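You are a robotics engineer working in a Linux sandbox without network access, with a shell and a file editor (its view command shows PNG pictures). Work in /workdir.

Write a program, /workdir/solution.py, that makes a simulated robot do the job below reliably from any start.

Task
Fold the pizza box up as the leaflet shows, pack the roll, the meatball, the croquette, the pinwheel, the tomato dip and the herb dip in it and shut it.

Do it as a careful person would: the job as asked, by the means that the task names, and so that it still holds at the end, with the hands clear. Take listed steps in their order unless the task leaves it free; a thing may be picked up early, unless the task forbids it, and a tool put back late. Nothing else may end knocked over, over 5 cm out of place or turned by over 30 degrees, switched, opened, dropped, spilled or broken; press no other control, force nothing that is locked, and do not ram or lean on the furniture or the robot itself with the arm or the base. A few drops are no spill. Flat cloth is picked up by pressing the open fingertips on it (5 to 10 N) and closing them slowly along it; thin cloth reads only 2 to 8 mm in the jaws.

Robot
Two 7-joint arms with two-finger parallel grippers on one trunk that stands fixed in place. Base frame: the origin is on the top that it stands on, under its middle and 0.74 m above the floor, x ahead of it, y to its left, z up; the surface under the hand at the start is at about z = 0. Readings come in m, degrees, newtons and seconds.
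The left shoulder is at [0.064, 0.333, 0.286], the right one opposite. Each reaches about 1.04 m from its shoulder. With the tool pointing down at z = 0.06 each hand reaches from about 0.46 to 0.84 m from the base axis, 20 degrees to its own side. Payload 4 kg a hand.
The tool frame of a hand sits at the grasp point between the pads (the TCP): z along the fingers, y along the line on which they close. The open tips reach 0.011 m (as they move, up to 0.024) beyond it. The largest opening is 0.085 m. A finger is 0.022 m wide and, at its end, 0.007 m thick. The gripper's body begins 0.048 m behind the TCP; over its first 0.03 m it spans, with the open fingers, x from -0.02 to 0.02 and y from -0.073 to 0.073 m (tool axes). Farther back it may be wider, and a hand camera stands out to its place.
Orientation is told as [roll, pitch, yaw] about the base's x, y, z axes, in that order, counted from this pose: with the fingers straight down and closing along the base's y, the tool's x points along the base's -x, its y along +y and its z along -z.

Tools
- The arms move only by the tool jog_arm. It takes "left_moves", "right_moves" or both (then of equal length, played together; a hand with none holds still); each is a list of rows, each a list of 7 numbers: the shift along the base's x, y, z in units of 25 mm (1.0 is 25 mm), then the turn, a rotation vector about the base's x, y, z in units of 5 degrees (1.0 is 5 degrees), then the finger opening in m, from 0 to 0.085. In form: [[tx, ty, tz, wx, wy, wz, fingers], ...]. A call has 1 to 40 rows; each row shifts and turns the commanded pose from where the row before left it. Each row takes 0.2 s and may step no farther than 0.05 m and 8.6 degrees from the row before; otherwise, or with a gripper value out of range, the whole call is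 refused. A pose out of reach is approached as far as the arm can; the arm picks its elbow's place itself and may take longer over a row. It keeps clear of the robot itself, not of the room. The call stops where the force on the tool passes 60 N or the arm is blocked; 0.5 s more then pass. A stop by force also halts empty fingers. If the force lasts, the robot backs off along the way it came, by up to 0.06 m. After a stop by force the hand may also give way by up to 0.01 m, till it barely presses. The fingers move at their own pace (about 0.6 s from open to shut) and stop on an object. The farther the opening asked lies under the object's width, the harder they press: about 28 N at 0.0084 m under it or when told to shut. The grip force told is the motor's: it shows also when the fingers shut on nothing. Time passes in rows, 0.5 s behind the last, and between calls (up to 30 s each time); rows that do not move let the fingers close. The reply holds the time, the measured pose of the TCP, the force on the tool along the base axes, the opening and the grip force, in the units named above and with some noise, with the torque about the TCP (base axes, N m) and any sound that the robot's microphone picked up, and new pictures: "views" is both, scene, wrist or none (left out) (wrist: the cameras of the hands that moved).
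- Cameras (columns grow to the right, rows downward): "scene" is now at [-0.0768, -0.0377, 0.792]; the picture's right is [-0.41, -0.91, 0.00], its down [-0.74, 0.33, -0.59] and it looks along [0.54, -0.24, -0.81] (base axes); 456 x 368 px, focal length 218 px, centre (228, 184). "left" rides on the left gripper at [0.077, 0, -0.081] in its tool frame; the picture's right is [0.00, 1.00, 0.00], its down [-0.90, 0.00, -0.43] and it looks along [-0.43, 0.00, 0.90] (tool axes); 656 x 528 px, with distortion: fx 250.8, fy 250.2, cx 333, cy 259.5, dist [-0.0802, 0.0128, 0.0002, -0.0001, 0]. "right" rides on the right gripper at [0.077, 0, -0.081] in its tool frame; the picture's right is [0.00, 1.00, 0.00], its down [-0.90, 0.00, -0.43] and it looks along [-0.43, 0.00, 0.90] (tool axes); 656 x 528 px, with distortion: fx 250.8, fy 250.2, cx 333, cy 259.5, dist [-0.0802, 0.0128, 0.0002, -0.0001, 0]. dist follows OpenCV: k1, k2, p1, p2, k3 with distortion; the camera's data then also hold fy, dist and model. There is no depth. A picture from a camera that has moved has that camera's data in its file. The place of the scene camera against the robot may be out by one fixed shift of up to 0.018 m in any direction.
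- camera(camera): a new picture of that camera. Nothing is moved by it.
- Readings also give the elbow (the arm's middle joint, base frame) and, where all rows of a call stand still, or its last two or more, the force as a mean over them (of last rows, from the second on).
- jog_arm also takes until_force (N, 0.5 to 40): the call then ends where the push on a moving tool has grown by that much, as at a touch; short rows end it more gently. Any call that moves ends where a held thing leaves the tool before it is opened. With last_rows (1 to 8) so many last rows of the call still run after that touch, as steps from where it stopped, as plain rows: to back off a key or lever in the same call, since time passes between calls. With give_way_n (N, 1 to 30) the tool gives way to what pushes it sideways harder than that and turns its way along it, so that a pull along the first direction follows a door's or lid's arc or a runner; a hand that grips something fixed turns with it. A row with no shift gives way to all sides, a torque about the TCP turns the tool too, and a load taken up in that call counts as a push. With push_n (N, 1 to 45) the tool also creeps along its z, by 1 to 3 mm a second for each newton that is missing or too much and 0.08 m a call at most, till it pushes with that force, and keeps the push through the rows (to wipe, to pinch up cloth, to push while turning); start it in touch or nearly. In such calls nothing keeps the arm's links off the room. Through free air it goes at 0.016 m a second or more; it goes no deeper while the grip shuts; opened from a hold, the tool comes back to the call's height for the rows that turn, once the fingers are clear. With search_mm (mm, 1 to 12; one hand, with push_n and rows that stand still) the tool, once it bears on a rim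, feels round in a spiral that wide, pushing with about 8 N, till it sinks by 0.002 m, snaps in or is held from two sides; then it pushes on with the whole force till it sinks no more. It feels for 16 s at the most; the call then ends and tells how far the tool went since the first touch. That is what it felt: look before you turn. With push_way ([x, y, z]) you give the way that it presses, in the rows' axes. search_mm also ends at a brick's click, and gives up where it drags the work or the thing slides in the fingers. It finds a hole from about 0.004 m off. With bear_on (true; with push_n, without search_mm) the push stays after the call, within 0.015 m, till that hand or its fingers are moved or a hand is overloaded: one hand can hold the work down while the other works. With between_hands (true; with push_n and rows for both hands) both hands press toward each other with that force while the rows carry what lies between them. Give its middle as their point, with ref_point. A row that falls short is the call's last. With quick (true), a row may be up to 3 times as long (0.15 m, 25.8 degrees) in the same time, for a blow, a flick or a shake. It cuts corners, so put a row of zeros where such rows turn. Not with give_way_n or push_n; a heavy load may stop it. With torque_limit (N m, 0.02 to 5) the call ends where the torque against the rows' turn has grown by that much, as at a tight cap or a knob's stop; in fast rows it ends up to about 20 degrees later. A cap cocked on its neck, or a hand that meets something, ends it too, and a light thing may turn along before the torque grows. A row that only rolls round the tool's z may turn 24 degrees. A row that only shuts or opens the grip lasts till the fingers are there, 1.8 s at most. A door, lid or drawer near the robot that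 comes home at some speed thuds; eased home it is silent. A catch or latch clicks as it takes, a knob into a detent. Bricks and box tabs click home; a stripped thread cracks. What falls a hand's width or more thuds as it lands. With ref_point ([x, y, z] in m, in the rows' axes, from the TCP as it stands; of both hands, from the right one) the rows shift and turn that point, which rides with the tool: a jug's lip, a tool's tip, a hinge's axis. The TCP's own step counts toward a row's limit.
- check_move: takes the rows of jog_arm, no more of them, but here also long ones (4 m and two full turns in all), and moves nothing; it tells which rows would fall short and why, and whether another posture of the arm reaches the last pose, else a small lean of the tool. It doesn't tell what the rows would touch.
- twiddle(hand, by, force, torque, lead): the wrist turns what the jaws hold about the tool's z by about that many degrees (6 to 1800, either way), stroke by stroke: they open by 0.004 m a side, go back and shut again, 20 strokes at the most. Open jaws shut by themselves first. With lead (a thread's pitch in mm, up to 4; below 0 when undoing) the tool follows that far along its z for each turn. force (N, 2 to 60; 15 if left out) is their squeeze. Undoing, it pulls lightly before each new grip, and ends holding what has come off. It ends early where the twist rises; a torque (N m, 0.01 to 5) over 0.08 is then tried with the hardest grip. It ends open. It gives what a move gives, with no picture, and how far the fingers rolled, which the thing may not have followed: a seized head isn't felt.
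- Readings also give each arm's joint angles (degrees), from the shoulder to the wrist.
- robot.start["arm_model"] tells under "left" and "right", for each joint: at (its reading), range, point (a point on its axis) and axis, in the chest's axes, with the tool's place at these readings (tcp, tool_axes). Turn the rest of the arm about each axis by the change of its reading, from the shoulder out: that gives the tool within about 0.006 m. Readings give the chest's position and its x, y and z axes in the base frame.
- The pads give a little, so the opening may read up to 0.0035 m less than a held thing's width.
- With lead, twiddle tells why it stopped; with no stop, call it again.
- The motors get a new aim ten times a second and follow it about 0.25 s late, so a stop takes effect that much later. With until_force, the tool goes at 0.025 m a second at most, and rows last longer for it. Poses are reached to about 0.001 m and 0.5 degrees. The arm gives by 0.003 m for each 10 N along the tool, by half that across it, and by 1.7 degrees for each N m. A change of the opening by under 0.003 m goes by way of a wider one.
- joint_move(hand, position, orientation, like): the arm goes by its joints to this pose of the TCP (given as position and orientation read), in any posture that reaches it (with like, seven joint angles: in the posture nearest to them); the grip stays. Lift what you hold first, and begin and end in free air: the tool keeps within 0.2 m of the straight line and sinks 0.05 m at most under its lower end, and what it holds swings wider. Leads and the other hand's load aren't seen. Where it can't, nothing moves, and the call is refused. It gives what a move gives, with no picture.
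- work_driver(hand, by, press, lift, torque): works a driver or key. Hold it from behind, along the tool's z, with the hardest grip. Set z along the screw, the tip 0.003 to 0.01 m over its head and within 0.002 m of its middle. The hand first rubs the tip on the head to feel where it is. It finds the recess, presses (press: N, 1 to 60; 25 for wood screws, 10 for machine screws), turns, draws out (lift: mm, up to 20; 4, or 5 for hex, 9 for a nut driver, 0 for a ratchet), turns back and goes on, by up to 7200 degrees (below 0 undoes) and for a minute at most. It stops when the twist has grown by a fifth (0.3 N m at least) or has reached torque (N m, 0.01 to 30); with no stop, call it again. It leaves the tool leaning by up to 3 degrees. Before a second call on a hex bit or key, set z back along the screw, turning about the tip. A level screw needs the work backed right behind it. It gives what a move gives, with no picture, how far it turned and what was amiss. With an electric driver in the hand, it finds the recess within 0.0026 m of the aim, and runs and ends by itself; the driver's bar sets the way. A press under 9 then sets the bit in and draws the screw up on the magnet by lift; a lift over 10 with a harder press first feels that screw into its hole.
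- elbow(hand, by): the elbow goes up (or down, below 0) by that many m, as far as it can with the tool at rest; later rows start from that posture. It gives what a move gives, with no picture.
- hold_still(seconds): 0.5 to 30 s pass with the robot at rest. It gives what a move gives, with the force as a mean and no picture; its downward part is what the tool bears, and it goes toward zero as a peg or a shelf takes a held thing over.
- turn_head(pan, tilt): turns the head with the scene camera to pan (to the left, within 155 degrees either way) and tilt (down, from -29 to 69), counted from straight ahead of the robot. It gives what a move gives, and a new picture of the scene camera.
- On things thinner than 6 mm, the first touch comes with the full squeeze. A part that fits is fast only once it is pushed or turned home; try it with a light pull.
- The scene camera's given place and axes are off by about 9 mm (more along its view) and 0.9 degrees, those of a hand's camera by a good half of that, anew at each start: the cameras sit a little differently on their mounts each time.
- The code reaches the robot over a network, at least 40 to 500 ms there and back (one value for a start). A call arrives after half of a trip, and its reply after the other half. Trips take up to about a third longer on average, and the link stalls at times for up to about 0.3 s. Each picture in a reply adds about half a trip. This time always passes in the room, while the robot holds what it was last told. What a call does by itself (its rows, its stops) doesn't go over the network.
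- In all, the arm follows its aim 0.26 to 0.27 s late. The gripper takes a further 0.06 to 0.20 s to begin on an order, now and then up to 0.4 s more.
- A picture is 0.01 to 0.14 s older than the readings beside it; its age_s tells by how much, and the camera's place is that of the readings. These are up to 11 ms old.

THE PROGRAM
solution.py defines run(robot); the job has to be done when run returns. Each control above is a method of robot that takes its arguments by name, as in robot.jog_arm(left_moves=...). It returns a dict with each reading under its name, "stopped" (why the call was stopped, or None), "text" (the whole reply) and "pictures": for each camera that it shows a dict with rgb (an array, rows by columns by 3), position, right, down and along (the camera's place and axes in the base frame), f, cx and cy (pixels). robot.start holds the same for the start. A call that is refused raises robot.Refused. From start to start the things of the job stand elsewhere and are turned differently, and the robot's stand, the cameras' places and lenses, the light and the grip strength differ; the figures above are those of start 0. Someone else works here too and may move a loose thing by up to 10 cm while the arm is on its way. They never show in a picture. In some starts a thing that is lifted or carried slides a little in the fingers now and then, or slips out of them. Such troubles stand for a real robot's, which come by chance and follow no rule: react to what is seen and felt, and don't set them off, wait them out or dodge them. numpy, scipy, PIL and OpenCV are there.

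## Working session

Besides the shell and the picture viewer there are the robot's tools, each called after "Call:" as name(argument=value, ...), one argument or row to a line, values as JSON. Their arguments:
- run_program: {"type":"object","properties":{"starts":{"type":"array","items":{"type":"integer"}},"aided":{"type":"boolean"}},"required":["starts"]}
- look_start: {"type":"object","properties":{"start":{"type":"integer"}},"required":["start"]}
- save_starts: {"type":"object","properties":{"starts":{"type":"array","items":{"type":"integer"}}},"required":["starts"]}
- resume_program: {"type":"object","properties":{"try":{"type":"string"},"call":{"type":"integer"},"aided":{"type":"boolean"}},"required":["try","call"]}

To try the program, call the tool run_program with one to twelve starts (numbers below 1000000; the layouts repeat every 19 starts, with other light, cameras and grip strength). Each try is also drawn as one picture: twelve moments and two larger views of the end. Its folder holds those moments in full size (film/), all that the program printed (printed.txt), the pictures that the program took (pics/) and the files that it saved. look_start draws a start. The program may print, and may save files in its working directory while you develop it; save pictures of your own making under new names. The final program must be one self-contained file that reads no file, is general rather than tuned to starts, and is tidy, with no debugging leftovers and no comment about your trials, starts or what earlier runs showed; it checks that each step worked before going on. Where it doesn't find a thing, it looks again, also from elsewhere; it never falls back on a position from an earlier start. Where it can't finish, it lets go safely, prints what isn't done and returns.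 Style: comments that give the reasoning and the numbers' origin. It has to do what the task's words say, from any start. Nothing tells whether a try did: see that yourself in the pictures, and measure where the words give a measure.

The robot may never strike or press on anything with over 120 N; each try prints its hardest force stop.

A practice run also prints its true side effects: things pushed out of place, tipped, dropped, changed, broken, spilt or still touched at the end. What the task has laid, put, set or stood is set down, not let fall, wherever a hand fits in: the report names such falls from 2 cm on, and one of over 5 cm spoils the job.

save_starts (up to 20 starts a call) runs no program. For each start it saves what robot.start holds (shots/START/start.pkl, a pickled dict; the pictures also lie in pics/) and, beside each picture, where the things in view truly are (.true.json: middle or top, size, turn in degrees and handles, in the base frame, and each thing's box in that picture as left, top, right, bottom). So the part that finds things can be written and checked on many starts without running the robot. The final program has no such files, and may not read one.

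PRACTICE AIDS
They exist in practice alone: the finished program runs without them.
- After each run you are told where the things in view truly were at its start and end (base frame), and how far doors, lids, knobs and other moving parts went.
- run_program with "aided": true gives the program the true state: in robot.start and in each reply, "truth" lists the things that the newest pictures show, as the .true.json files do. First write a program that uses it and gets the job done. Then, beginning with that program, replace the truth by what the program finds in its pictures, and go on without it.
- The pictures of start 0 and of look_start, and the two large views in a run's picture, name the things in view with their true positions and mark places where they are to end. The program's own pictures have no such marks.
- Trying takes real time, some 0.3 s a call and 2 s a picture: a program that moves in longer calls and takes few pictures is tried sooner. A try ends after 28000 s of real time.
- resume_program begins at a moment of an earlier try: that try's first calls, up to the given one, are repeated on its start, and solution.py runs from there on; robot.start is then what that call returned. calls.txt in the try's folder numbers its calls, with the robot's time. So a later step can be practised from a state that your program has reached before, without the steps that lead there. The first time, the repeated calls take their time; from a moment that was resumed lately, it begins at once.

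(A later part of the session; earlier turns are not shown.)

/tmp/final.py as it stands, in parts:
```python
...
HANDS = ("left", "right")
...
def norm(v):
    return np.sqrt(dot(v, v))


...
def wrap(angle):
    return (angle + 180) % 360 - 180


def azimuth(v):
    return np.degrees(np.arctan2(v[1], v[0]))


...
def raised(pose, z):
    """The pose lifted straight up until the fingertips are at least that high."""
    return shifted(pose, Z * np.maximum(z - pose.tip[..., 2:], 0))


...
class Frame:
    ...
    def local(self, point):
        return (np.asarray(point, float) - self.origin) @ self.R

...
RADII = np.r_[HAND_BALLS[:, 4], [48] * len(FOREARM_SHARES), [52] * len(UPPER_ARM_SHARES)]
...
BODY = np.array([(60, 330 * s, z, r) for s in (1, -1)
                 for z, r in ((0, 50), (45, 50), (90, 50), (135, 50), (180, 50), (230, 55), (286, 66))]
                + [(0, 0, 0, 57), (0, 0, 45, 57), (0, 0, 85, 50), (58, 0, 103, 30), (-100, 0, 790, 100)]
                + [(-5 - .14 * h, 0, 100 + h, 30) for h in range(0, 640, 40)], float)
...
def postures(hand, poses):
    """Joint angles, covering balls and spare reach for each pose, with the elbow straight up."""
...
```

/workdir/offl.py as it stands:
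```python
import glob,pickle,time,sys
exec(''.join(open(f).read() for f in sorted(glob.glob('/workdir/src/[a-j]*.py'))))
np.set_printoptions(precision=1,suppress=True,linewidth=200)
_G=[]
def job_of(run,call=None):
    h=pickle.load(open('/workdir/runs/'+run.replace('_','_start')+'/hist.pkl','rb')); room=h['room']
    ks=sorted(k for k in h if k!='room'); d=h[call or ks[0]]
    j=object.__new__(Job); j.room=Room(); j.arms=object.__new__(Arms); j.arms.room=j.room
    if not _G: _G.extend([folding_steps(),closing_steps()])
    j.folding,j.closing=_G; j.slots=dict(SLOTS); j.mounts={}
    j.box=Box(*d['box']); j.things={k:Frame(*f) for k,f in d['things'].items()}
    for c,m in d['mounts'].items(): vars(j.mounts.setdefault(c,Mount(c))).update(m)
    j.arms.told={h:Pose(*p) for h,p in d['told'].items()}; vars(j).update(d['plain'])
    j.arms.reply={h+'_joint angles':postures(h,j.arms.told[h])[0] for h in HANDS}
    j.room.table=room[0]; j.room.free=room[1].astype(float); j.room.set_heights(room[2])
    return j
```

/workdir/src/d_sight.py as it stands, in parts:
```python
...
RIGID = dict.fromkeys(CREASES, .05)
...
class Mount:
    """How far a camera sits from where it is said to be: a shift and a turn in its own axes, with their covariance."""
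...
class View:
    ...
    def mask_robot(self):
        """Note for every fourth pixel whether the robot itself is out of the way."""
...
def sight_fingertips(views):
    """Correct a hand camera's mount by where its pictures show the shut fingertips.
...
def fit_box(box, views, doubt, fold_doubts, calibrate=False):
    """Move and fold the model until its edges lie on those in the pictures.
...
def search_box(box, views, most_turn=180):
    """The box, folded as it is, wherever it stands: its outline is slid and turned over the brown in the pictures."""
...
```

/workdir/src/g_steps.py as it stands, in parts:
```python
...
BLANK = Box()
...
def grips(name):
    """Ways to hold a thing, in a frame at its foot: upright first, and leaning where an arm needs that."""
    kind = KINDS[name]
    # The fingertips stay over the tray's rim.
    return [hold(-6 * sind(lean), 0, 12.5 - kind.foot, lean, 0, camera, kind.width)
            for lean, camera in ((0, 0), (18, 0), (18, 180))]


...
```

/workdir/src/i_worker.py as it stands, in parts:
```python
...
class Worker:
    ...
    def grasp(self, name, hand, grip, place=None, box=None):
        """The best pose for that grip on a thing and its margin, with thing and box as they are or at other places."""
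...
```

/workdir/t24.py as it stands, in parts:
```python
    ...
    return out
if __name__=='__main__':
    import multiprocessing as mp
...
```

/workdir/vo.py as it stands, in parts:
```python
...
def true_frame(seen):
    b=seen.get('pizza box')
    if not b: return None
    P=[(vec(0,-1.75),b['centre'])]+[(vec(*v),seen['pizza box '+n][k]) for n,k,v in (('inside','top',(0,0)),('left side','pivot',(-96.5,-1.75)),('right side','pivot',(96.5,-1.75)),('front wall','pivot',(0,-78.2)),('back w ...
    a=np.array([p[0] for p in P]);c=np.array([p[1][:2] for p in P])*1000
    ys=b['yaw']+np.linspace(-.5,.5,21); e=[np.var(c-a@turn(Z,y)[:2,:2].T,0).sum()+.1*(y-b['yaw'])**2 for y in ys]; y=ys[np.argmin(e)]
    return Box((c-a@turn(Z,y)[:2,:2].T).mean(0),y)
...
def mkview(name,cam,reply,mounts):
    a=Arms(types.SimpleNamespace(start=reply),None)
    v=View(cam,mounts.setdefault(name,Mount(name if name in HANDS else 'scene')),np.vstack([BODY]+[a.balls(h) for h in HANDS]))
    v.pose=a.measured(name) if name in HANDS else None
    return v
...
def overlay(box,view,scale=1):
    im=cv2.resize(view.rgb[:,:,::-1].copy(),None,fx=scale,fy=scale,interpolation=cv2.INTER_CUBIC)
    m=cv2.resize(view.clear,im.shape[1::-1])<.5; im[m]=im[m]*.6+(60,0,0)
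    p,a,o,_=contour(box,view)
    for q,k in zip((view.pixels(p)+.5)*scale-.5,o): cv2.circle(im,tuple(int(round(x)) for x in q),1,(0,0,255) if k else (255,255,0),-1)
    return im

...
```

```bash
cd /workdir && grep "#3[2-8]" runs/073_start103/log.txt | cut -c1-250; for r in 070_start65 067_start46 062_start8; do grep -A8 "^T#.* tom(18[67],31" runs/$r/log.txt | grep -v "^T#30\|PLAN\|==" | head -9| cut -c1-120; done; cat vl.py; cat > t30.py <<'E'
from offl import *
j=job_of('073_103')
for h in HANDS:
  for g in grips('tomato dip'):
    p,m=j.grasp('tomato dip',h,g); q,b,_=postures(h,raised(p,40)); G=norm(b[:,None]-BODY[:,:3])-BODY[:,3]-RADII[:,None]; k=np.unravel_index(G.argmin(),G.shape)
    print(h,round(azimuth(p.R[:,0])),m,q,G.min(),k,BODY[k[1]])
E
python3 t30.py
```

```text
.#32 142s approach r[-417.2 -251.8  378.8] JM[-14  -6   2  96   0  90 106]
.#33 147s approach r[220.5  57.1 109.9] JM[78 54  1 54 -1 72 43]
.#34 148s approach r[233.6  70.4  89.6] JM[79 57  1 51  0 72 42]
T#35 tom(186,310)e0.8
.#36 150s pick_up r[233.4  70.1  44.9] w64.9 F[ 0.5 -0.2  0.6] 
!#37 151s lower r[233.5  70.1  45.2] w64.9 F[ 0.2  0.9 -0.9]  right hand out of reach, approached as far as the arm can: row 1 (row 1: the arm would meet the robot's body; short by 0.004 m and 0.0 degre
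FAILED #37 cleared : the fingers came down on something
.#38 152s rise r[234.2  70.9  89.4] w65.4 F[ 0.3 -0.  -1. ] 
T#35 tom(187,310)e0.5
.#36 162s pick_up r[235.   70.6  44.8] w65.5 F[ 0.2  0.2 -0.4] 
.#37 165s lower r[234.5  70.4  16.3] w65.5 F[ 0.5 -0.2  0.3] 
-#38 167s pick_up r[234.7  70.4  13.9] w48.7 F[-0.  -0.7  2.7] 
.#39 176s carry r[  60.8 -268.7   28.6] w48.7 F[-0.4 -0.  -0.5] 
.#40 185s carry r[-271.6 -374.8   28.8] w48.7 F[-1.2  0.6 -0.5] 
.#41 189s carry r[-488.6 -237.2   28.9] w48.7 F[-0.3  0.3 -0.6] 
.#42 190s set_down r[-488.5 -237.2   28.7] w48.7 F[-1.5  0.2 -0.6] 
.#43 192s lower r[-488.2 -237.4   22. ] w48.7 F[ 0.  -0.4 -0.6] 
.#31 143s approach r[-408.9 -269.2  349.9] w65.2 F[ 0.8 -0.4 -0.1] 
.#32 144s approach r[-408.7 -269.5  381. ] JM[ -7  -4   7  93   0  90 104]
.#33 149s approach r[230.1  74.8 107.7] JM[78 56 -1 50  1 74 30]
.#34 150s approach r[234.3  71.2  89.7] JM[78 57 -1 50  1 72 30]
T#35 tom(187,311)e0.2
.#36 152s pick_up r[234.3  70.6  44.7] w64.8 F[-0.1  0.3  0.3] 
.#37 155s lower r[234.2  70.3  16.1] w65.2 F[-0.1  0.1 -0.1] 
.#38 156s pick_up r[234.1  70.1  12.7] w48.6 F[-0.5  0.2  0. ] 
.#39 165s carry r[  47.1 -276.4   29.2] w48.6 F[ 0.6  0.3 -0.5] 
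.#31 151s approach r[-408.4 -269.   349.7] w65.1 F[ 0.1 -0.6  1. ] 
.#32 152s approach r[-408.7 -267.9  381.1] JM[ -6  -4   8  93   1  90 103]
.#33 157s approach r[229.9  73.8 107.7] JM[78 56 -2 51  1 74 36]
.#34 158s approach r[234.3  69.8  89.7] JM[78 57 -2 51  1 72 36]
T#35 tom(186,310)e1.0
.#36 161s pick_up r[233.4  71.   45.3] w65.1 F[-0.2  0.1 -0.3] 
.#37 164s lower r[233.7  70.6  16.2] w65.1 F[ 0.1 -0.6 -0.2] 
.#38 166s pick_up r[233.9  70.6  13. ] w48.9 F[-0.3  0.4  0.2] 
.#39 175s carry r[  47.8 -277.7   28.3] w48.9 F[ 0.1  0.3 -1.3] 
# offline replay of looks: loads(run) yields dict(views, before, expected, doubt, truth, seen, n)
exec(open('/workdir/vo.py').read())
def _ab(n): return ''.join(x[0] for x in n.split()).upper()
def loads(run, only=None):
    f=open(f'/workdir/runs/{run.replace("_","_start")}/views.pkl','rb'); pics={}; folds={}
    while True:
        try: e=pickle.load(f)
        except EOFError: return
        if 'look' not in e:
            pics[e['n']]=e; continue
        ps=[pics[k] for k in e['views']]; pics={}
        seen={t['name']:t for p in ps for t in p['truth'] or []}
        folds.update(true_folds(seen))
        if only and e['look'] not in only: continue
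        M={}
        for k,v in e['mounts'].items(): vars(M.setdefault(k,Mount(k))).update(v)
        views=[mkview(p['name'],dict(p['cam'],rgb=cv2.imdecode(p['cam']['rgb'],1)[...,::-1]),p['reply'],M) for p in ps]
        T=true_frame(seen)
        yield types.SimpleNamespace(n=e['look'],views=views,before=Box(*e['before']),after=Box(*e['after']),expected=e['expected'],fixed=e.get('fixed',{}),doubt=e['args'][1].get('doubt',4.),truth=T and T.folded(folds),seen=true_folds(seen),all=seen)
def sheet(L,boxes,name='pics/t.png',scale=.75):
    rows=[np.hstack([cv2.resize(overlay(b,v),(656,528)) for v in L.views]) for b in boxes]
    cv2.imwrite('/workdir/'+name,cv2.resize(np.vstack(rows),None,fx=scale,fy=scale,interpolation=cv2.INTER_AREA))
left 75 -72.54261329562519 [   8.7   20.     0.   162.7 -180.     2.7   95.9] 9.855856554298299 (np.int64(9), np.int64(3)) [ 60. 330. 135.  50.]
left -15 -6.719678830354724 [ 11.3  26.4   0.  145.9   2.4  25.7   1. ] 50.140869410047 (np.int64(26), np.int64(6)) [ 60. 330. 286.  66.]
left -165 -12.519847988683125 [ -1.8  26.2   0.  146.8 -10.   24.8 176.1] 14.515539263530599 (np.int64(12), np.int64(4)) [ 60. 330. 180.  50.]
right 120 16.99666976928711 [78.7 60.3  0.  53.6 -0.  66.2 41.6] 16.95614142402607 (np.int64(16), np.int64(6)) [ 60. 330. 286.  66.]
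right 0 33.01818446488596 [ 70.4  66.    0.   43.7 -17.3  77.2 -65.2] 50.23871928345429 (np.int64(26), np.int64(13)) [  60. -330.  286.   66.]
right 135 15.092609405517578 [ 70.8  54.8   0.   69.5 -21.4  49.8  77.7] 19.957756227225886 (np.int64(12), np.int64(4)) [ 60. 330. 180.  50.]
```

```bash
cd /workdir && cat vo.py | head -40; cat > t31.py <<'E'
exec(open('vl.py').read())
def survey_views(run):
    f=open(f'/workdir/runs/{run.replace("_","_start")}/views.pkl','rb'); ps=[]
    while 1:
        try: e=pickle.load(f)
        except EOFError: break
        if 'look' in e: break
        ps.append(e)
        if e['name']=='scene' and len(ps)>2: break
    M={c:Mount(c) for c in HANDS+('scene',)}; ps=ps[1:]
    V=[mkview(p['name'],dict(p['cam'],rgb=cv2.imdecode(p['cam']['rgb'],1)[...,::-1]),p['reply'],M) for p in ps]
    return [[v for v,p in zip(V,ps) if p['name']==c] for c in M],M,true_frame({t['name']:t for p in ps for t in p['truth'] or []})
if __name__=='__main__':
  for run in sys.argv[1:]:
    tours,M,T=survey_views(run); views=sum(tours,[])
    for t in tours[:2]: sight_fingertips(t)
    e0=[m.error.copy() for m in M.values()]
    for v in views: v.mask_robot()
    g=search_box(BLANK,[t[0] for t in tours]); b,met=fit_box(g,views,8,RIGID,calibrate=True)
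    print(run,'guess',T.local(g.origin)[:2],round(wrap(g.yaw-T.yaw),1),'fit',T.local(b.origin)[:2],round(wrap(b.yaw-T.yaw),1),'met',round(met,2),*([*e0[:2],'\n',*[m.error for m in M.values()],[v.gain for v in views]] if len(sys.argv)==2 else []))
  cv2.imwrite('pics/t.png',cv2.resize(np.hstack([cv2.resize(overlay(b,v),(656,528)) for v in [tours[0][2],tours[1][0],tours[2][0]]]),None,fx=.8,fy=.8,interpolation=cv2.INTER_AREA))
E
python3 t31.py 073_108
```

```text
# offline helpers for vision
import glob,pickle,types,sys,time,os
exec(''.join(open(f).read() for f in sorted(glob.glob('/workdir/src/*.py'))))
np.set_printoptions(precision=1,suppress=True,linewidth=200)
def true_frame(seen):
    b=seen.get('pizza box')
    if not b: return None
    P=[(vec(0,-1.75),b['centre'])]+[(vec(*v),seen['pizza box '+n][k]) for n,k,v in (('inside','top',(0,0)),('left side','pivot',(-96.5,-1.75)),('right side','pivot',(96.5,-1.75)),('front wall','pivot',(0,-78.2)),('back wall','pivot',(0,74.7))) if 'pizza box '+n in seen]
    a=np.array([p[0] for p in P]);c=np.array([p[1][:2] for p in P])*1000
    ys=b['yaw']+np.linspace(-.5,.5,21); e=[np.var(c-a@turn(Z,y)[:2,:2].T,0).sum()+.1*(y-b['yaw'])**2 for y in ys]; y=ys[np.argmin(e)]
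    return Box((c-a@turn(Z,y)[:2,:2].T).mean(0),y)
def true_folds(seen): return {k[10:].replace('lid ',''):v['now'] for k,v in seen.items() if k.startswith('pizza box') and 'now' in v}
def mkview(name,cam,reply,mounts):
    a=Arms(types.SimpleNamespace(start=reply),None)
    v=View(cam,mounts.setdefault(name,Mount(name if name in HANDS else 'scene')),np.vstack([BODY]+[a.balls(h) for h in HANDS]))
    v.pose=a.measured(name) if name in HANDS else None
    return v
def survey(n):
    d=pickle.load(open(f'/workdir/data/survey{n}.pkl','rb')); mounts={}; views={}; seen={}
    for e in d:
        seen.update({t['name']:t for t in e['truth'] or []})
        if e['tag']=='start': continue
        cam=dict(e['cam'],rgb=cv2.imdecode(e['cam']['rgb'],1))
        name=e['name'] if e['name']!='scene' or e['tag']=='pan0' else e['tag']
        views[e['name'][0]+e['tag'].replace('pan','').replace('p','')]=mkview(name,cam,e['reply'],mounts)
    return views,mounts,seen
def overlay(box,view,scale=1):
    im=cv2.resize(view.rgb[:,:,::-1].copy(),None,fx=scale,fy=scale,interpolation=cv2.INTER_CUBIC)
    m=cv2.resize(view.clear,im.shape[1::-1])<.5; im[m]=im[m]*.6+(60,0,0)
    p,a,o,_=contour(box,view)
    for q,k in zip((view.pixels(p)+.5)*scale-.5,o): cv2.circle(im,tuple(int(round(x)) for x in q),1,(0,0,255) if k else (255,255,0),-1)
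    return im

def mounts_of(n,M=None):
    M={} if M is None else M
    for k,v in pickle.load(open(f'/workdir/data/cal{n}.pkl','rb'))[2].items(): vars(M.setdefault(k,Mount(k))).update(v)
    return M

def calibrated(n):
    V,M,T=survey(n); mounts_of(n,M); o,y,_=pickle.load(open(f'/workdir/data/cal{n}.pkl','rb'))
073_108 guess [24.2 24.2] 7.4 fit [ 2.5 -0.9] -0.2 met 0.48 [-3.5  4.2  5.6 -0.2 -0.2  0. ] [-1.1  3.8  5.5 -0.2 -0.   0. ] 
 [-3.   4.6  9.1 -0.2 -0.3 -0.1] [-1.6  4.3  5.6  0.1  0.2 -0.3] [ 2.6 -1.1 -9.1  0.4  0.5 -0.1] [array([1. , 1. , 1.1], dtype=float32), array([0.9, 1. , 1.1], dtype=float32), array([0.9, 1. , 1.1], dtype=float32), array([1. , 1. , 1.1], dtype=float32), array([1. , 1. , 1.1], dtype=float32), array([1., 1., 1.], dtype=float32), array([1., 1., 1.], dtype=float32), array([1., 1., 1.], dtype=float32), array([1., 1., 1.], dtype=float32), array([1., 1., 1.], dtype=float32), array([0.9, 1. , 1.2], dtype=float32)]
```

View /workdir/pics/t.png

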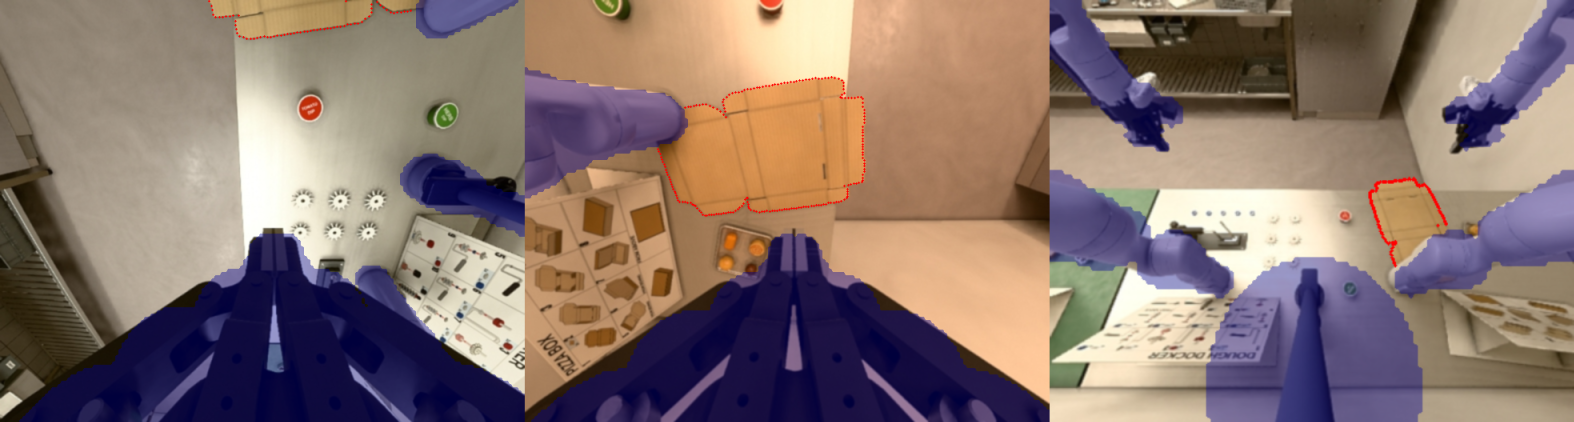

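Call:
save_starts(
  starts=[200,201,202,203,204,205,206,207,208,209,210,211,212,213,214,215,216,217,218,219],
)

```text
shots/200: start.pkl, pics/000_scene.true.json, pics/000_right.true.json, pics/000_left.true.json
shots/201: start.pkl, pics/000_scene.true.json, pics/000_right.true.json, pics/000_left.true.json
shots/202: start.pkl, pics/000_scene.true.json, pics/000_right.true.json, pics/000_left.true.json
shots/203: start.pkl, pics/000_scene.true.json, pics/000_right.true.json, pics/000_left.true.json
shots/204: start.pkl, pics/000_scene.true.json, pics/000_right.true.json, pics/000_left.true.json
shots/205: start.pkl, pics/000_scene.true.json, pics/000_right.true.json, pics/000_left.true.json
shots/206: start.pkl, pics/000_scene.true.json, pics/000_right.true.json, pics/000_left.true.json
shots/207: start.pkl, pics/000_scene.true.json, pics/000_right.true.json, pics/000_left.true.json
shots/208: start.pkl, pics/000_scene.true.json, pics/000_right.true.json, pics/000_left.true.json
shots/209: start.pkl, pics/000_scene.true.json, pics/000_right.true.json, pics/000_left.true.json
shots/210: start.pkl, pics/000_scene.true.json, pics/000_right.true.json, pics/000_left.true.json
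shots/211: start.pkl, pics/000_scene.true.json, pics/000_right.true.json, pics/000_left.true.json
shots/212: start.pkl, pics/000_scene.true.json, pics/000_right.true.json, pics/000_left.true.json
shots/213: start.pkl, pics/000_scene.true.json, pics/000_right.true.json, pics/000_left.true.json
shots/214: start.pkl, pics/000_scene.true.json, pics/000_right.true.json, pics/000_left.true.json
shots/215: start.pkl, pics/000_scene.true.json, pics/000_right.true.json, pics/000_left.true.json
shots/216: start.pkl, pics/000_scene.true.json, pics/000_right.true.json, pics/000_left.true.json
shots/217: start.pkl, pics/000_scene.true.json, pics/000_right.true.json, pics/000_left.true.json
shots/218: start.pkl, pics/000_scene.true.json, pics/000_right.true.json, pics/000_left.true.json
shots/219: start.pkl, pics/000_scene.true.json, pics/000_right.true.json, pics/000_left.true.json
```

```bash
cd /workdir && tail -95 runs/072_start112/calls.txt | awk '{printf "%s:%s ", $1, substr($4,1,3)}' | head -c 900; echo; ls runs/072_start112/pics | grep png | tail -62 | head -24 | tr '\n' ' '; du -sh runs shots; df -h . | tail -1
```

```text
666:joi 667:cam 668:joi 669:cam 670:joi 671:cam 672:joi 673:cam 674:joi 675:cam 676:joi 677:cam 678:joi 679:cam 680:cam 681:cam 682:jog 683:joi 684:joi 685:joi 686:cam 687:jog 688:joi 689:joi 690:joi 691:cam 692:joi 693:cam 694:joi 695:cam 696:joi 697:cam 698:joi 699:cam 700:joi 701:cam 702:joi 703:cam 704:joi 705:joi 706:cam 707:joi 708:cam 709:joi 710:cam 711:joi 712:cam 713:joi 714:cam 715:joi 716:cam 717:joi 718:cam 719:joi 720:cam 721:cam 722:cam 723:jog 724:joi 725:joi 726:joi 727:cam 728:jog 729:joi 730:joi 731:joi 732:cam 733:joi 734:cam 735:joi 736:cam 737:joi 738:cam 739:joi 740:cam 741:joi 742:cam 743:joi 744:cam 745:joi 746:joi 747:cam 748:joi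 749:cam 750:joi 751:cam 752:joi 753:cam 754:joi 755:cam 756:joi 757:cam 758:joi 759:cam 760:joi 
638_left.png 639_right.png 640_scene.png 644_left.png 649_left.png 650_right.png 651_scene.png 663_right.png 670_left.png 671_right.png 672_scene.png 674_right.png 679_scene.png 681_left.png 683_left.png 685_left.png 687_left.png 689_left.png 691_left.png 694_right.png 696_right.png 698_right.png 701_right.png 703_right.png 7.3G	runs
136M	shots
/dev/vda        252G  9.0G   73G  12% /
```

Call:
save_starts(
  starts=[220,221,222,223,224,225,226,227,228,229,230,231,232,233,234,235,236,237,238,239],
)

```text
shots/220: start.pkl, pics/000_scene.true.json, pics/000_right.true.json, pics/000_left.true.json
shots/221: start.pkl, pics/000_scene.true.json, pics/000_right.true.json, pics/000_left.true.json
shots/222: start.pkl, pics/000_scene.true.json, pics/000_right.true.json, pics/000_left.true.json
shots/223: start.pkl, pics/000_scene.true.json, pics/000_right.true.json, pics/000_left.true.json
shots/224: start.pkl, pics/000_scene.true.json, pics/000_right.true.json, pics/000_left.true.json
shots/225: start.pkl, pics/000_scene.true.json, pics/000_right.true.json, pics/000_left.true.json
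shots/226: start.pkl, pics/000_scene.true.json, pics/000_right.true.json, pics/000_left.true.json
shots/227: start.pkl, pics/000_scene.true.json, pics/000_right.true.json, pics/000_left.true.json
shots/228: start.pkl, pics/000_scene.true.json, pics/000_right.true.json, pics/000_left.true.json
shots/229: start.pkl, pics/000_scene.true.json, pics/000_right.true.json, pics/000_left.true.json
shots/230: start.pkl, pics/000_scene.true.json, pics/000_right.true.json, pics/000_left.true.json
shots/231: start.pkl, pics/000_scene.true.json, pics/000_right.true.json, pics/000_left.true.json
shots/232: start.pkl, pics/000_scene.true.json, pics/000_right.true.json, pics/000_left.true.json
shots/233: start.pkl, pics/000_scene.true.json, pics/000_right.true.json, pics/000_left.true.json
shots/234: start.pkl, pics/000_scene.true.json, pics/000_right.true.json, pics/000_left.true.json
shots/235: start.pkl, pics/000_scene.true.json, pics/000_right.true.json, pics/000_left.true.json
shots/236: start.pkl, pics/000_scene.true.json, pics/000_right.true.json, pics/000_left.true.json
shots/237: start.pkl, pics/000_scene.true.json, pics/000_right.true.json, pics/000_left.true.json
shots/238: start.pkl, pics/000_scene.true.json, pics/000_right.true.json, pics/000_left.true.json
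shots/239: start.pkl, pics/000_scene.true.json, pics/000_right.true.json, pics/000_left.true.json
```

Call:
save_starts(
  starts=[240,241,242,243,244,245,246,247,248,249,250,251,252,253,254,255,256,257,258,259],
)

```text
shots/240: start.pkl, pics/000_scene.true.json, pics/000_right.true.json, pics/000_left.true.json
shots/241: start.pkl, pics/000_scene.true.json, pics/000_right.true.json, pics/000_left.true.json
shots/242: start.pkl, pics/000_scene.true.json, pics/000_right.true.json, pics/000_left.true.json
shots/243: start.pkl, pics/000_scene.true.json, pics/000_right.true.json, pics/000_left.true.json
shots/244: start.pkl, pics/000_scene.true.json, pics/000_right.true.json, pics/000_left.true.json
shots/245: start.pkl, pics/000_scene.true.json, pics/000_right.true.json, pics/000_left.true.json
shots/246: start.pkl, pics/000_scene.true.json, pics/000_right.true.json, pics/000_left.true.json
shots/247: start.pkl, pics/000_scene.true.json, pics/000_right.true.json, pics/000_left.true.json
shots/248: start.pkl, pics/000_scene.true.json, pics/000_right.true.json, pics/000_left.true.json
shots/249: start.pkl, pics/000_scene.true.json, pics/000_right.true.json, pics/000_left.true.json
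shots/250: start.pkl, pics/000_scene.true.json, pics/000_right.true.json, pics/000_left.true.json
shots/251: start.pkl, pics/000_scene.true.json, pics/000_right.true.json, pics/000_left.true.json
shots/252: start.pkl, pics/000_scene.true.json, pics/000_right.true.json, pics/000_left.true.json
shots/253: start.pkl, pics/000_scene.true.json, pics/000_right.true.json, pics/000_left.true.json
shots/254: start.pkl, pics/000_scene.true.json, pics/000_right.true.json, pics/000_left.true.json
shots/255: start.pkl, pics/000_scene.true.json, pics/000_right.true.json, pics/000_left.true.json
shots/256: start.pkl, pics/000_scene.true.json, pics/000_right.true.json, pics/000_left.true.json
shots/257: start.pkl, pics/000_scene.true.json, pics/000_right.true.json, pics/000_left.true.json
shots/258: start.pkl, pics/000_scene.true.json, pics/000_right.true.json, pics/000_left.true.json
shots/259: start.pkl, pics/000_scene.true.json, pics/000_right.true.json, pics/000_left.true.json
```

Call:
save_starts(
  starts=[260,261,262,263,264,265,266,267,268,269,270,271,272,273,274,275,276,277,278,108],
)

```text
shots/260: start.pkl, pics/000_scene.true.json, pics/000_right.true.json, pics/000_left.true.json
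shots/261: start.pkl, pics/000_scene.true.json, pics/000_right.true.json, pics/000_left.true.json
shots/262: start.pkl, pics/000_scene.true.json, pics/000_right.true.json, pics/000_left.true.json
shots/263: start.pkl, pics/000_scene.true.json, pics/000_right.true.json, pics/000_left.true.json
shots/264: start.pkl, pics/000_scene.true.json, pics/000_right.true.json, pics/000_left.true.json
shots/265: start.pkl, pics/000_scene.true.json, pics/000_right.true.json, pics/000_left.true.json
shots/266: start.pkl, pics/000_scene.true.json, pics/000_right.true.json, pics/000_left.true.json
shots/267: start.pkl, pics/000_scene.true.json, pics/000_right.true.json, pics/000_left.true.json
shots/268: start.pkl, pics/000_scene.true.json, pics/000_right.true.json, pics/000_left.true.json
shots/269: start.pkl, pics/000_scene.true.json, pics/000_right.true.json, pics/000_left.true.json
shots/270: start.pkl, pics/000_scene.true.json, pics/000_right.true.json, pics/000_left.true.json
shots/271: start.pkl, pics/000_scene.true.json, pics/000_right.true.json, pics/000_left.true.json
shots/272: start.pkl, pics/000_scene.true.json, pics/000_right.true.json, pics/000_left.true.json
shots/273: start.pkl, pics/000_scene.true.json, pics/000_right.true.json, pics/000_left.true.json
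shots/274: start.pkl, pics/000_scene.true.json, pics/000_right.true.json, pics/000_left.true.json
shots/275: start.pkl, pics/000_scene.true.json, pics/000_right.true.json, pics/000_left.true.json
shots/276: start.pkl, pics/000_scene.true.json, pics/000_right.true.json, pics/000_left.true.json
shots/277: start.pkl, pics/000_scene.true.json, pics/000_right.true.json, pics/000_left.true.json
shots/278: start.pkl, pics/000_scene.true.json, pics/000_right.true.json, pics/000_left.true.json
shots/108: start.pkl, pics/000_scene.true.json, pics/000_right.true.json, pics/000_left.true.json
```

```bash
cd /workdir && cat > t32.py <<'E'
import glob,pickle,numpy as np,cv2
R=[]
for f in glob.glob('shots/*/start.pkl'):
    s=int(f.split('/')[1])
    for c,p in pickle.load(open(f,'rb'))['pictures'].items():
        im=np.array(p['rgb']); h=im.shape[0]; top=im[:h*6//10] if c!='scene' else im
        x=top[::4,::4].astype(float); lit=x[(x.min(-1)>30)&(x.max(-1)<250)]
        g=cv2.cvtColor(im,cv2.COLOR_RGB2GRAY).astype(np.float32)
        noise=np.median(np.abs(g-cv2.blur(g,(3,3))))
        R.append((s,c,np.median(np.log(lit[:,0]/lit[:,2])),np.median(np.log(lit[:,1]/np.sqrt(lit[:,0]*lit[:,2]))),np.median(x),(x.max(-1)>=250).mean(),noise,p['f']))
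for k,n in enumerate(['R/B','G','bright','sat','noise','f'],2):
    S=sorted(R,key=lambda r:r[k]); F=lambda L:' '.join(f'{r[0]}{r[1][0]}:{r[k]:.2f}' for r in L)
    print(n,F(S[:5]),'| med %.2f |'%S[len(S)//2][k],F(S[-7:]))
E
python3 t32.py; sed -n '625,650p' runs/072_start112/calls.txt | tr '\n' ';'; python3 - <<'E'
import cv2,numpy as np
cv2.imwrite('/workdir/pics/t.png',cv2.resize(np.hstack([cv2.resize(cv2.imread('/workdir/runs/072_start112/pics/'+n+'.png'),(656,528)) for n in ('663_right','674_right','672_scene')]),None,fx=.75,fy=.75,interpolation=cv2.INTER_AREA))
E
```

```text
R/B 223s:-0.36 200l:-0.11 15s:-0.02 0l:0.01 258s:0.01 | med 0.15 | 213l:0.34 216l:0.34 277l:0.35 201l:0.37 201r:0.38 7l:0.41 108r:0.59
G 257l:-0.02 236l:-0.02 214l:-0.01 257s:-0.01 222l:-0.01 | med 0.03 | 5r:0.07 7r:0.07 208l:0.07 200l:0.08 18r:0.08 18l:0.08 223s:0.08
bright 13s:84.00 201r:92.00 13l:93.00 234r:96.00 5s:97.00 | med 131.00 | 232l:167.00 235r:168.00 7r:178.00 275l:180.00 3l:182.00 254r:184.00 213s:200.00
sat 3s:0.00 256r:0.00 248r:0.00 274l:0.00 212l:0.00 | med 0.02 | 5l:0.22 235r:0.22 2l:0.24 7r:0.24 240r:0.25 275l:0.28 254r:0.30
noise 255l:0.44 8r:0.44 217r:0.44 217l:0.44 211l:0.44 | med 0.56 | 238s:0.89 0s:0.89 209s:0.89 226s:0.89 246s:0.89 214s:0.89 213s:1.00
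f 234s:169.90 240s:169.90 232s:170.60 219s:171.10 225s:172.40 | med 250.80 | 1l:250.80 240r:250.80 240l:250.80 247r:250.80 247l:250.80 241r:250.80 241l:250.80
625 1178.3 s jog_arm;626 1179.7 s jog_arm;627 1181.8 s jog_arm;628 1183.9 s joint_move;629 1185.2 s jog_arm;630 1188.2 s joint_move;631 1190.5 s joint_move;632 1201.0 s joint_move;633 1203.6 s joint_move;634 1203.7 s camera;635 1205.8 s jog_arm;636 1208.0 s jog_arm;637 1209.7 s jog_arm;638 1212.2 s jog_arm;639 1215.1 s joint_move;640 1219.9 s joint_move;641 1220.0 s camera;642 1220.2 s camera;643 1220.4 s camera;644 1222.7 s jog_arm;645 1222.9 s camera;646 1224.3 s jog_arm;647 1236.3 s joint_move;648 1237.6 s jog_arm;649 1244.6 s joint_move;650 1244.7 s camera;
```

View /workdir/pics/t.png

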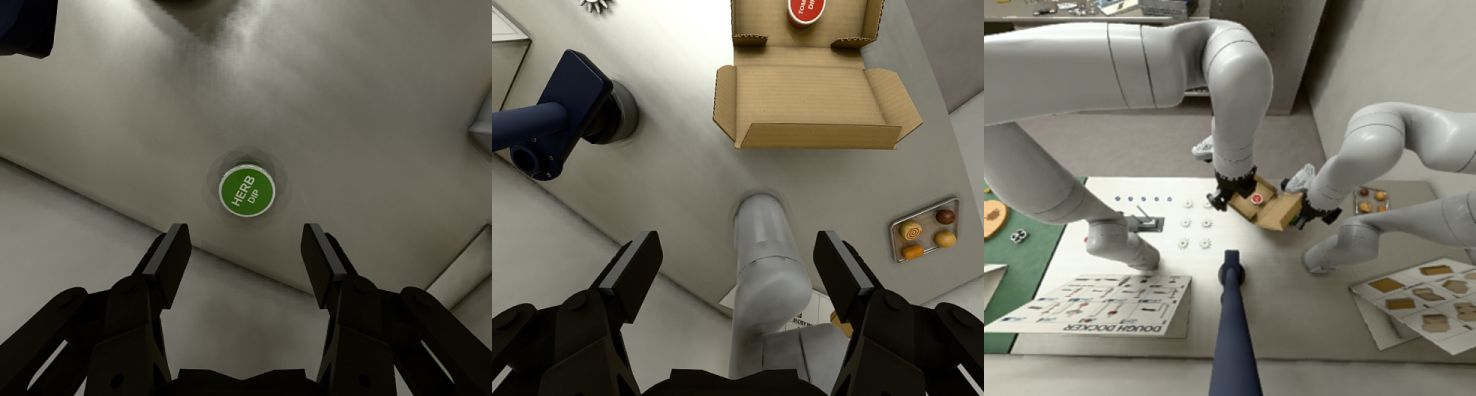

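```bash
cd /workdir && cat > t33.py <<'E'
import glob,re,sys
for f in sorted(sum((glob.glob(f'runs/{r}_*/log.txt') for r in sys.argv[1:]),[])):
    out=[];held=None
    for l in open(f):
        if l.startswith('T#'): last=l.split()[1].split('e')[0] if l.split()[1][:3]!='her' and l.split()[1][:3]!='mea' else l.split()[1].split(')')[0]+')'
        m=re.match(r'.#\d+ \d+s (\w+) (?:H\d+ )?([lr])\[\s*(\S+)\s+(\S+)\s+([-\d.]+)',l)
        if not m: continue
        if m[1]=='pick_up' and prev=='lower': held=[last,m[2],0,0]
        elif held and m[1] in('carry','approach','rise'): held[2]=max(held[2],float(m[5])); held[3]|=m[1]=='approach'
        elif held:
            if held[2]>100 and m[1]=='set_down': out.append(f'{held[0]}{held[1]} z{held[2]:.0f}'+' JM'*held[3])
            held=None
        prev=m[1]
    if out: print(f.split('/')[1],'L%d'%(int(f.split('start')[1].split('/')[0])%19),*out)
E
python3 t33.py 065 067 070; cat runs/072_start112/pics/663_right.json | head -c 60;  cat runs/072_start112/pics/674_right.json | head -c 60
```

```text
065_start38 L0 her(282,-61)r z284 JM her(-141,-131)r z336 JM rol(266,-539)r z107
065_start39 L1 her(261,-94)r z331 JM
065_start41 L3 her(138,-47)r z158 JM her(-140,-141)r z259 JM
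065_start44 L6 rol(164,-530)r z106
065_start48 L10 tom(302,-102)r z330 JM
065_start49 L11 tom(18,-490)r z176
065_start56 L18 tom(296,-360)r z133
067_start40 L2 her(224,-76)r z240 JM tom(361,-620)r z160 her(-130,-120)r z259 JM rol(278,-535)r z119
067_start42 L4 tom(25,166)l z185
067_start43 L5 her(190,-170)r z121 JM her(-30,-170)r z104 pin(305,-572)r z117
067_start45 L7 her(21,601)l z212 rol(184,697)l z196 mea(145,759)l z212
067_start47 L9 her(277,-27)r z284 JM her(-130,-139)r z259 JM cro(205,-639)r z133 pin(142,-603)r z125
067_start54 L16 pin(132,617)l z113
067_start55 L17 her(125,31)r z265 JM her(-140,-140)r z261 JM mea(366,-609)r z144
070_start58 L1 her(261,-94)r z284 JM her(-139,-130)r z261 JM cro(358,-658)r z143
070_start67 L10 tom(302,-101)r z284 JM tom(-140,-120)r z266 JM
070_start68 L11 tom(202,-340)r z103 tom(20,-488)r z158
070_start69 L12 tom(65,160)l z295 JM cro(97,693)l z134 pin(154,736)l z109
070_start71 L14 her(253,109)l z275 tom(250,622)l z187 her(218,880)l z318 mea(60,724)l z135 pin(92,650)l z103
070_start75 L18 mea(250,195)l z102
{"position": [-0.0738, -0.1012, 0.1877], "right": [0.5039, -{"position": [0.1735, -0.1408, 0.3515], "right": [0.7436, -0
```

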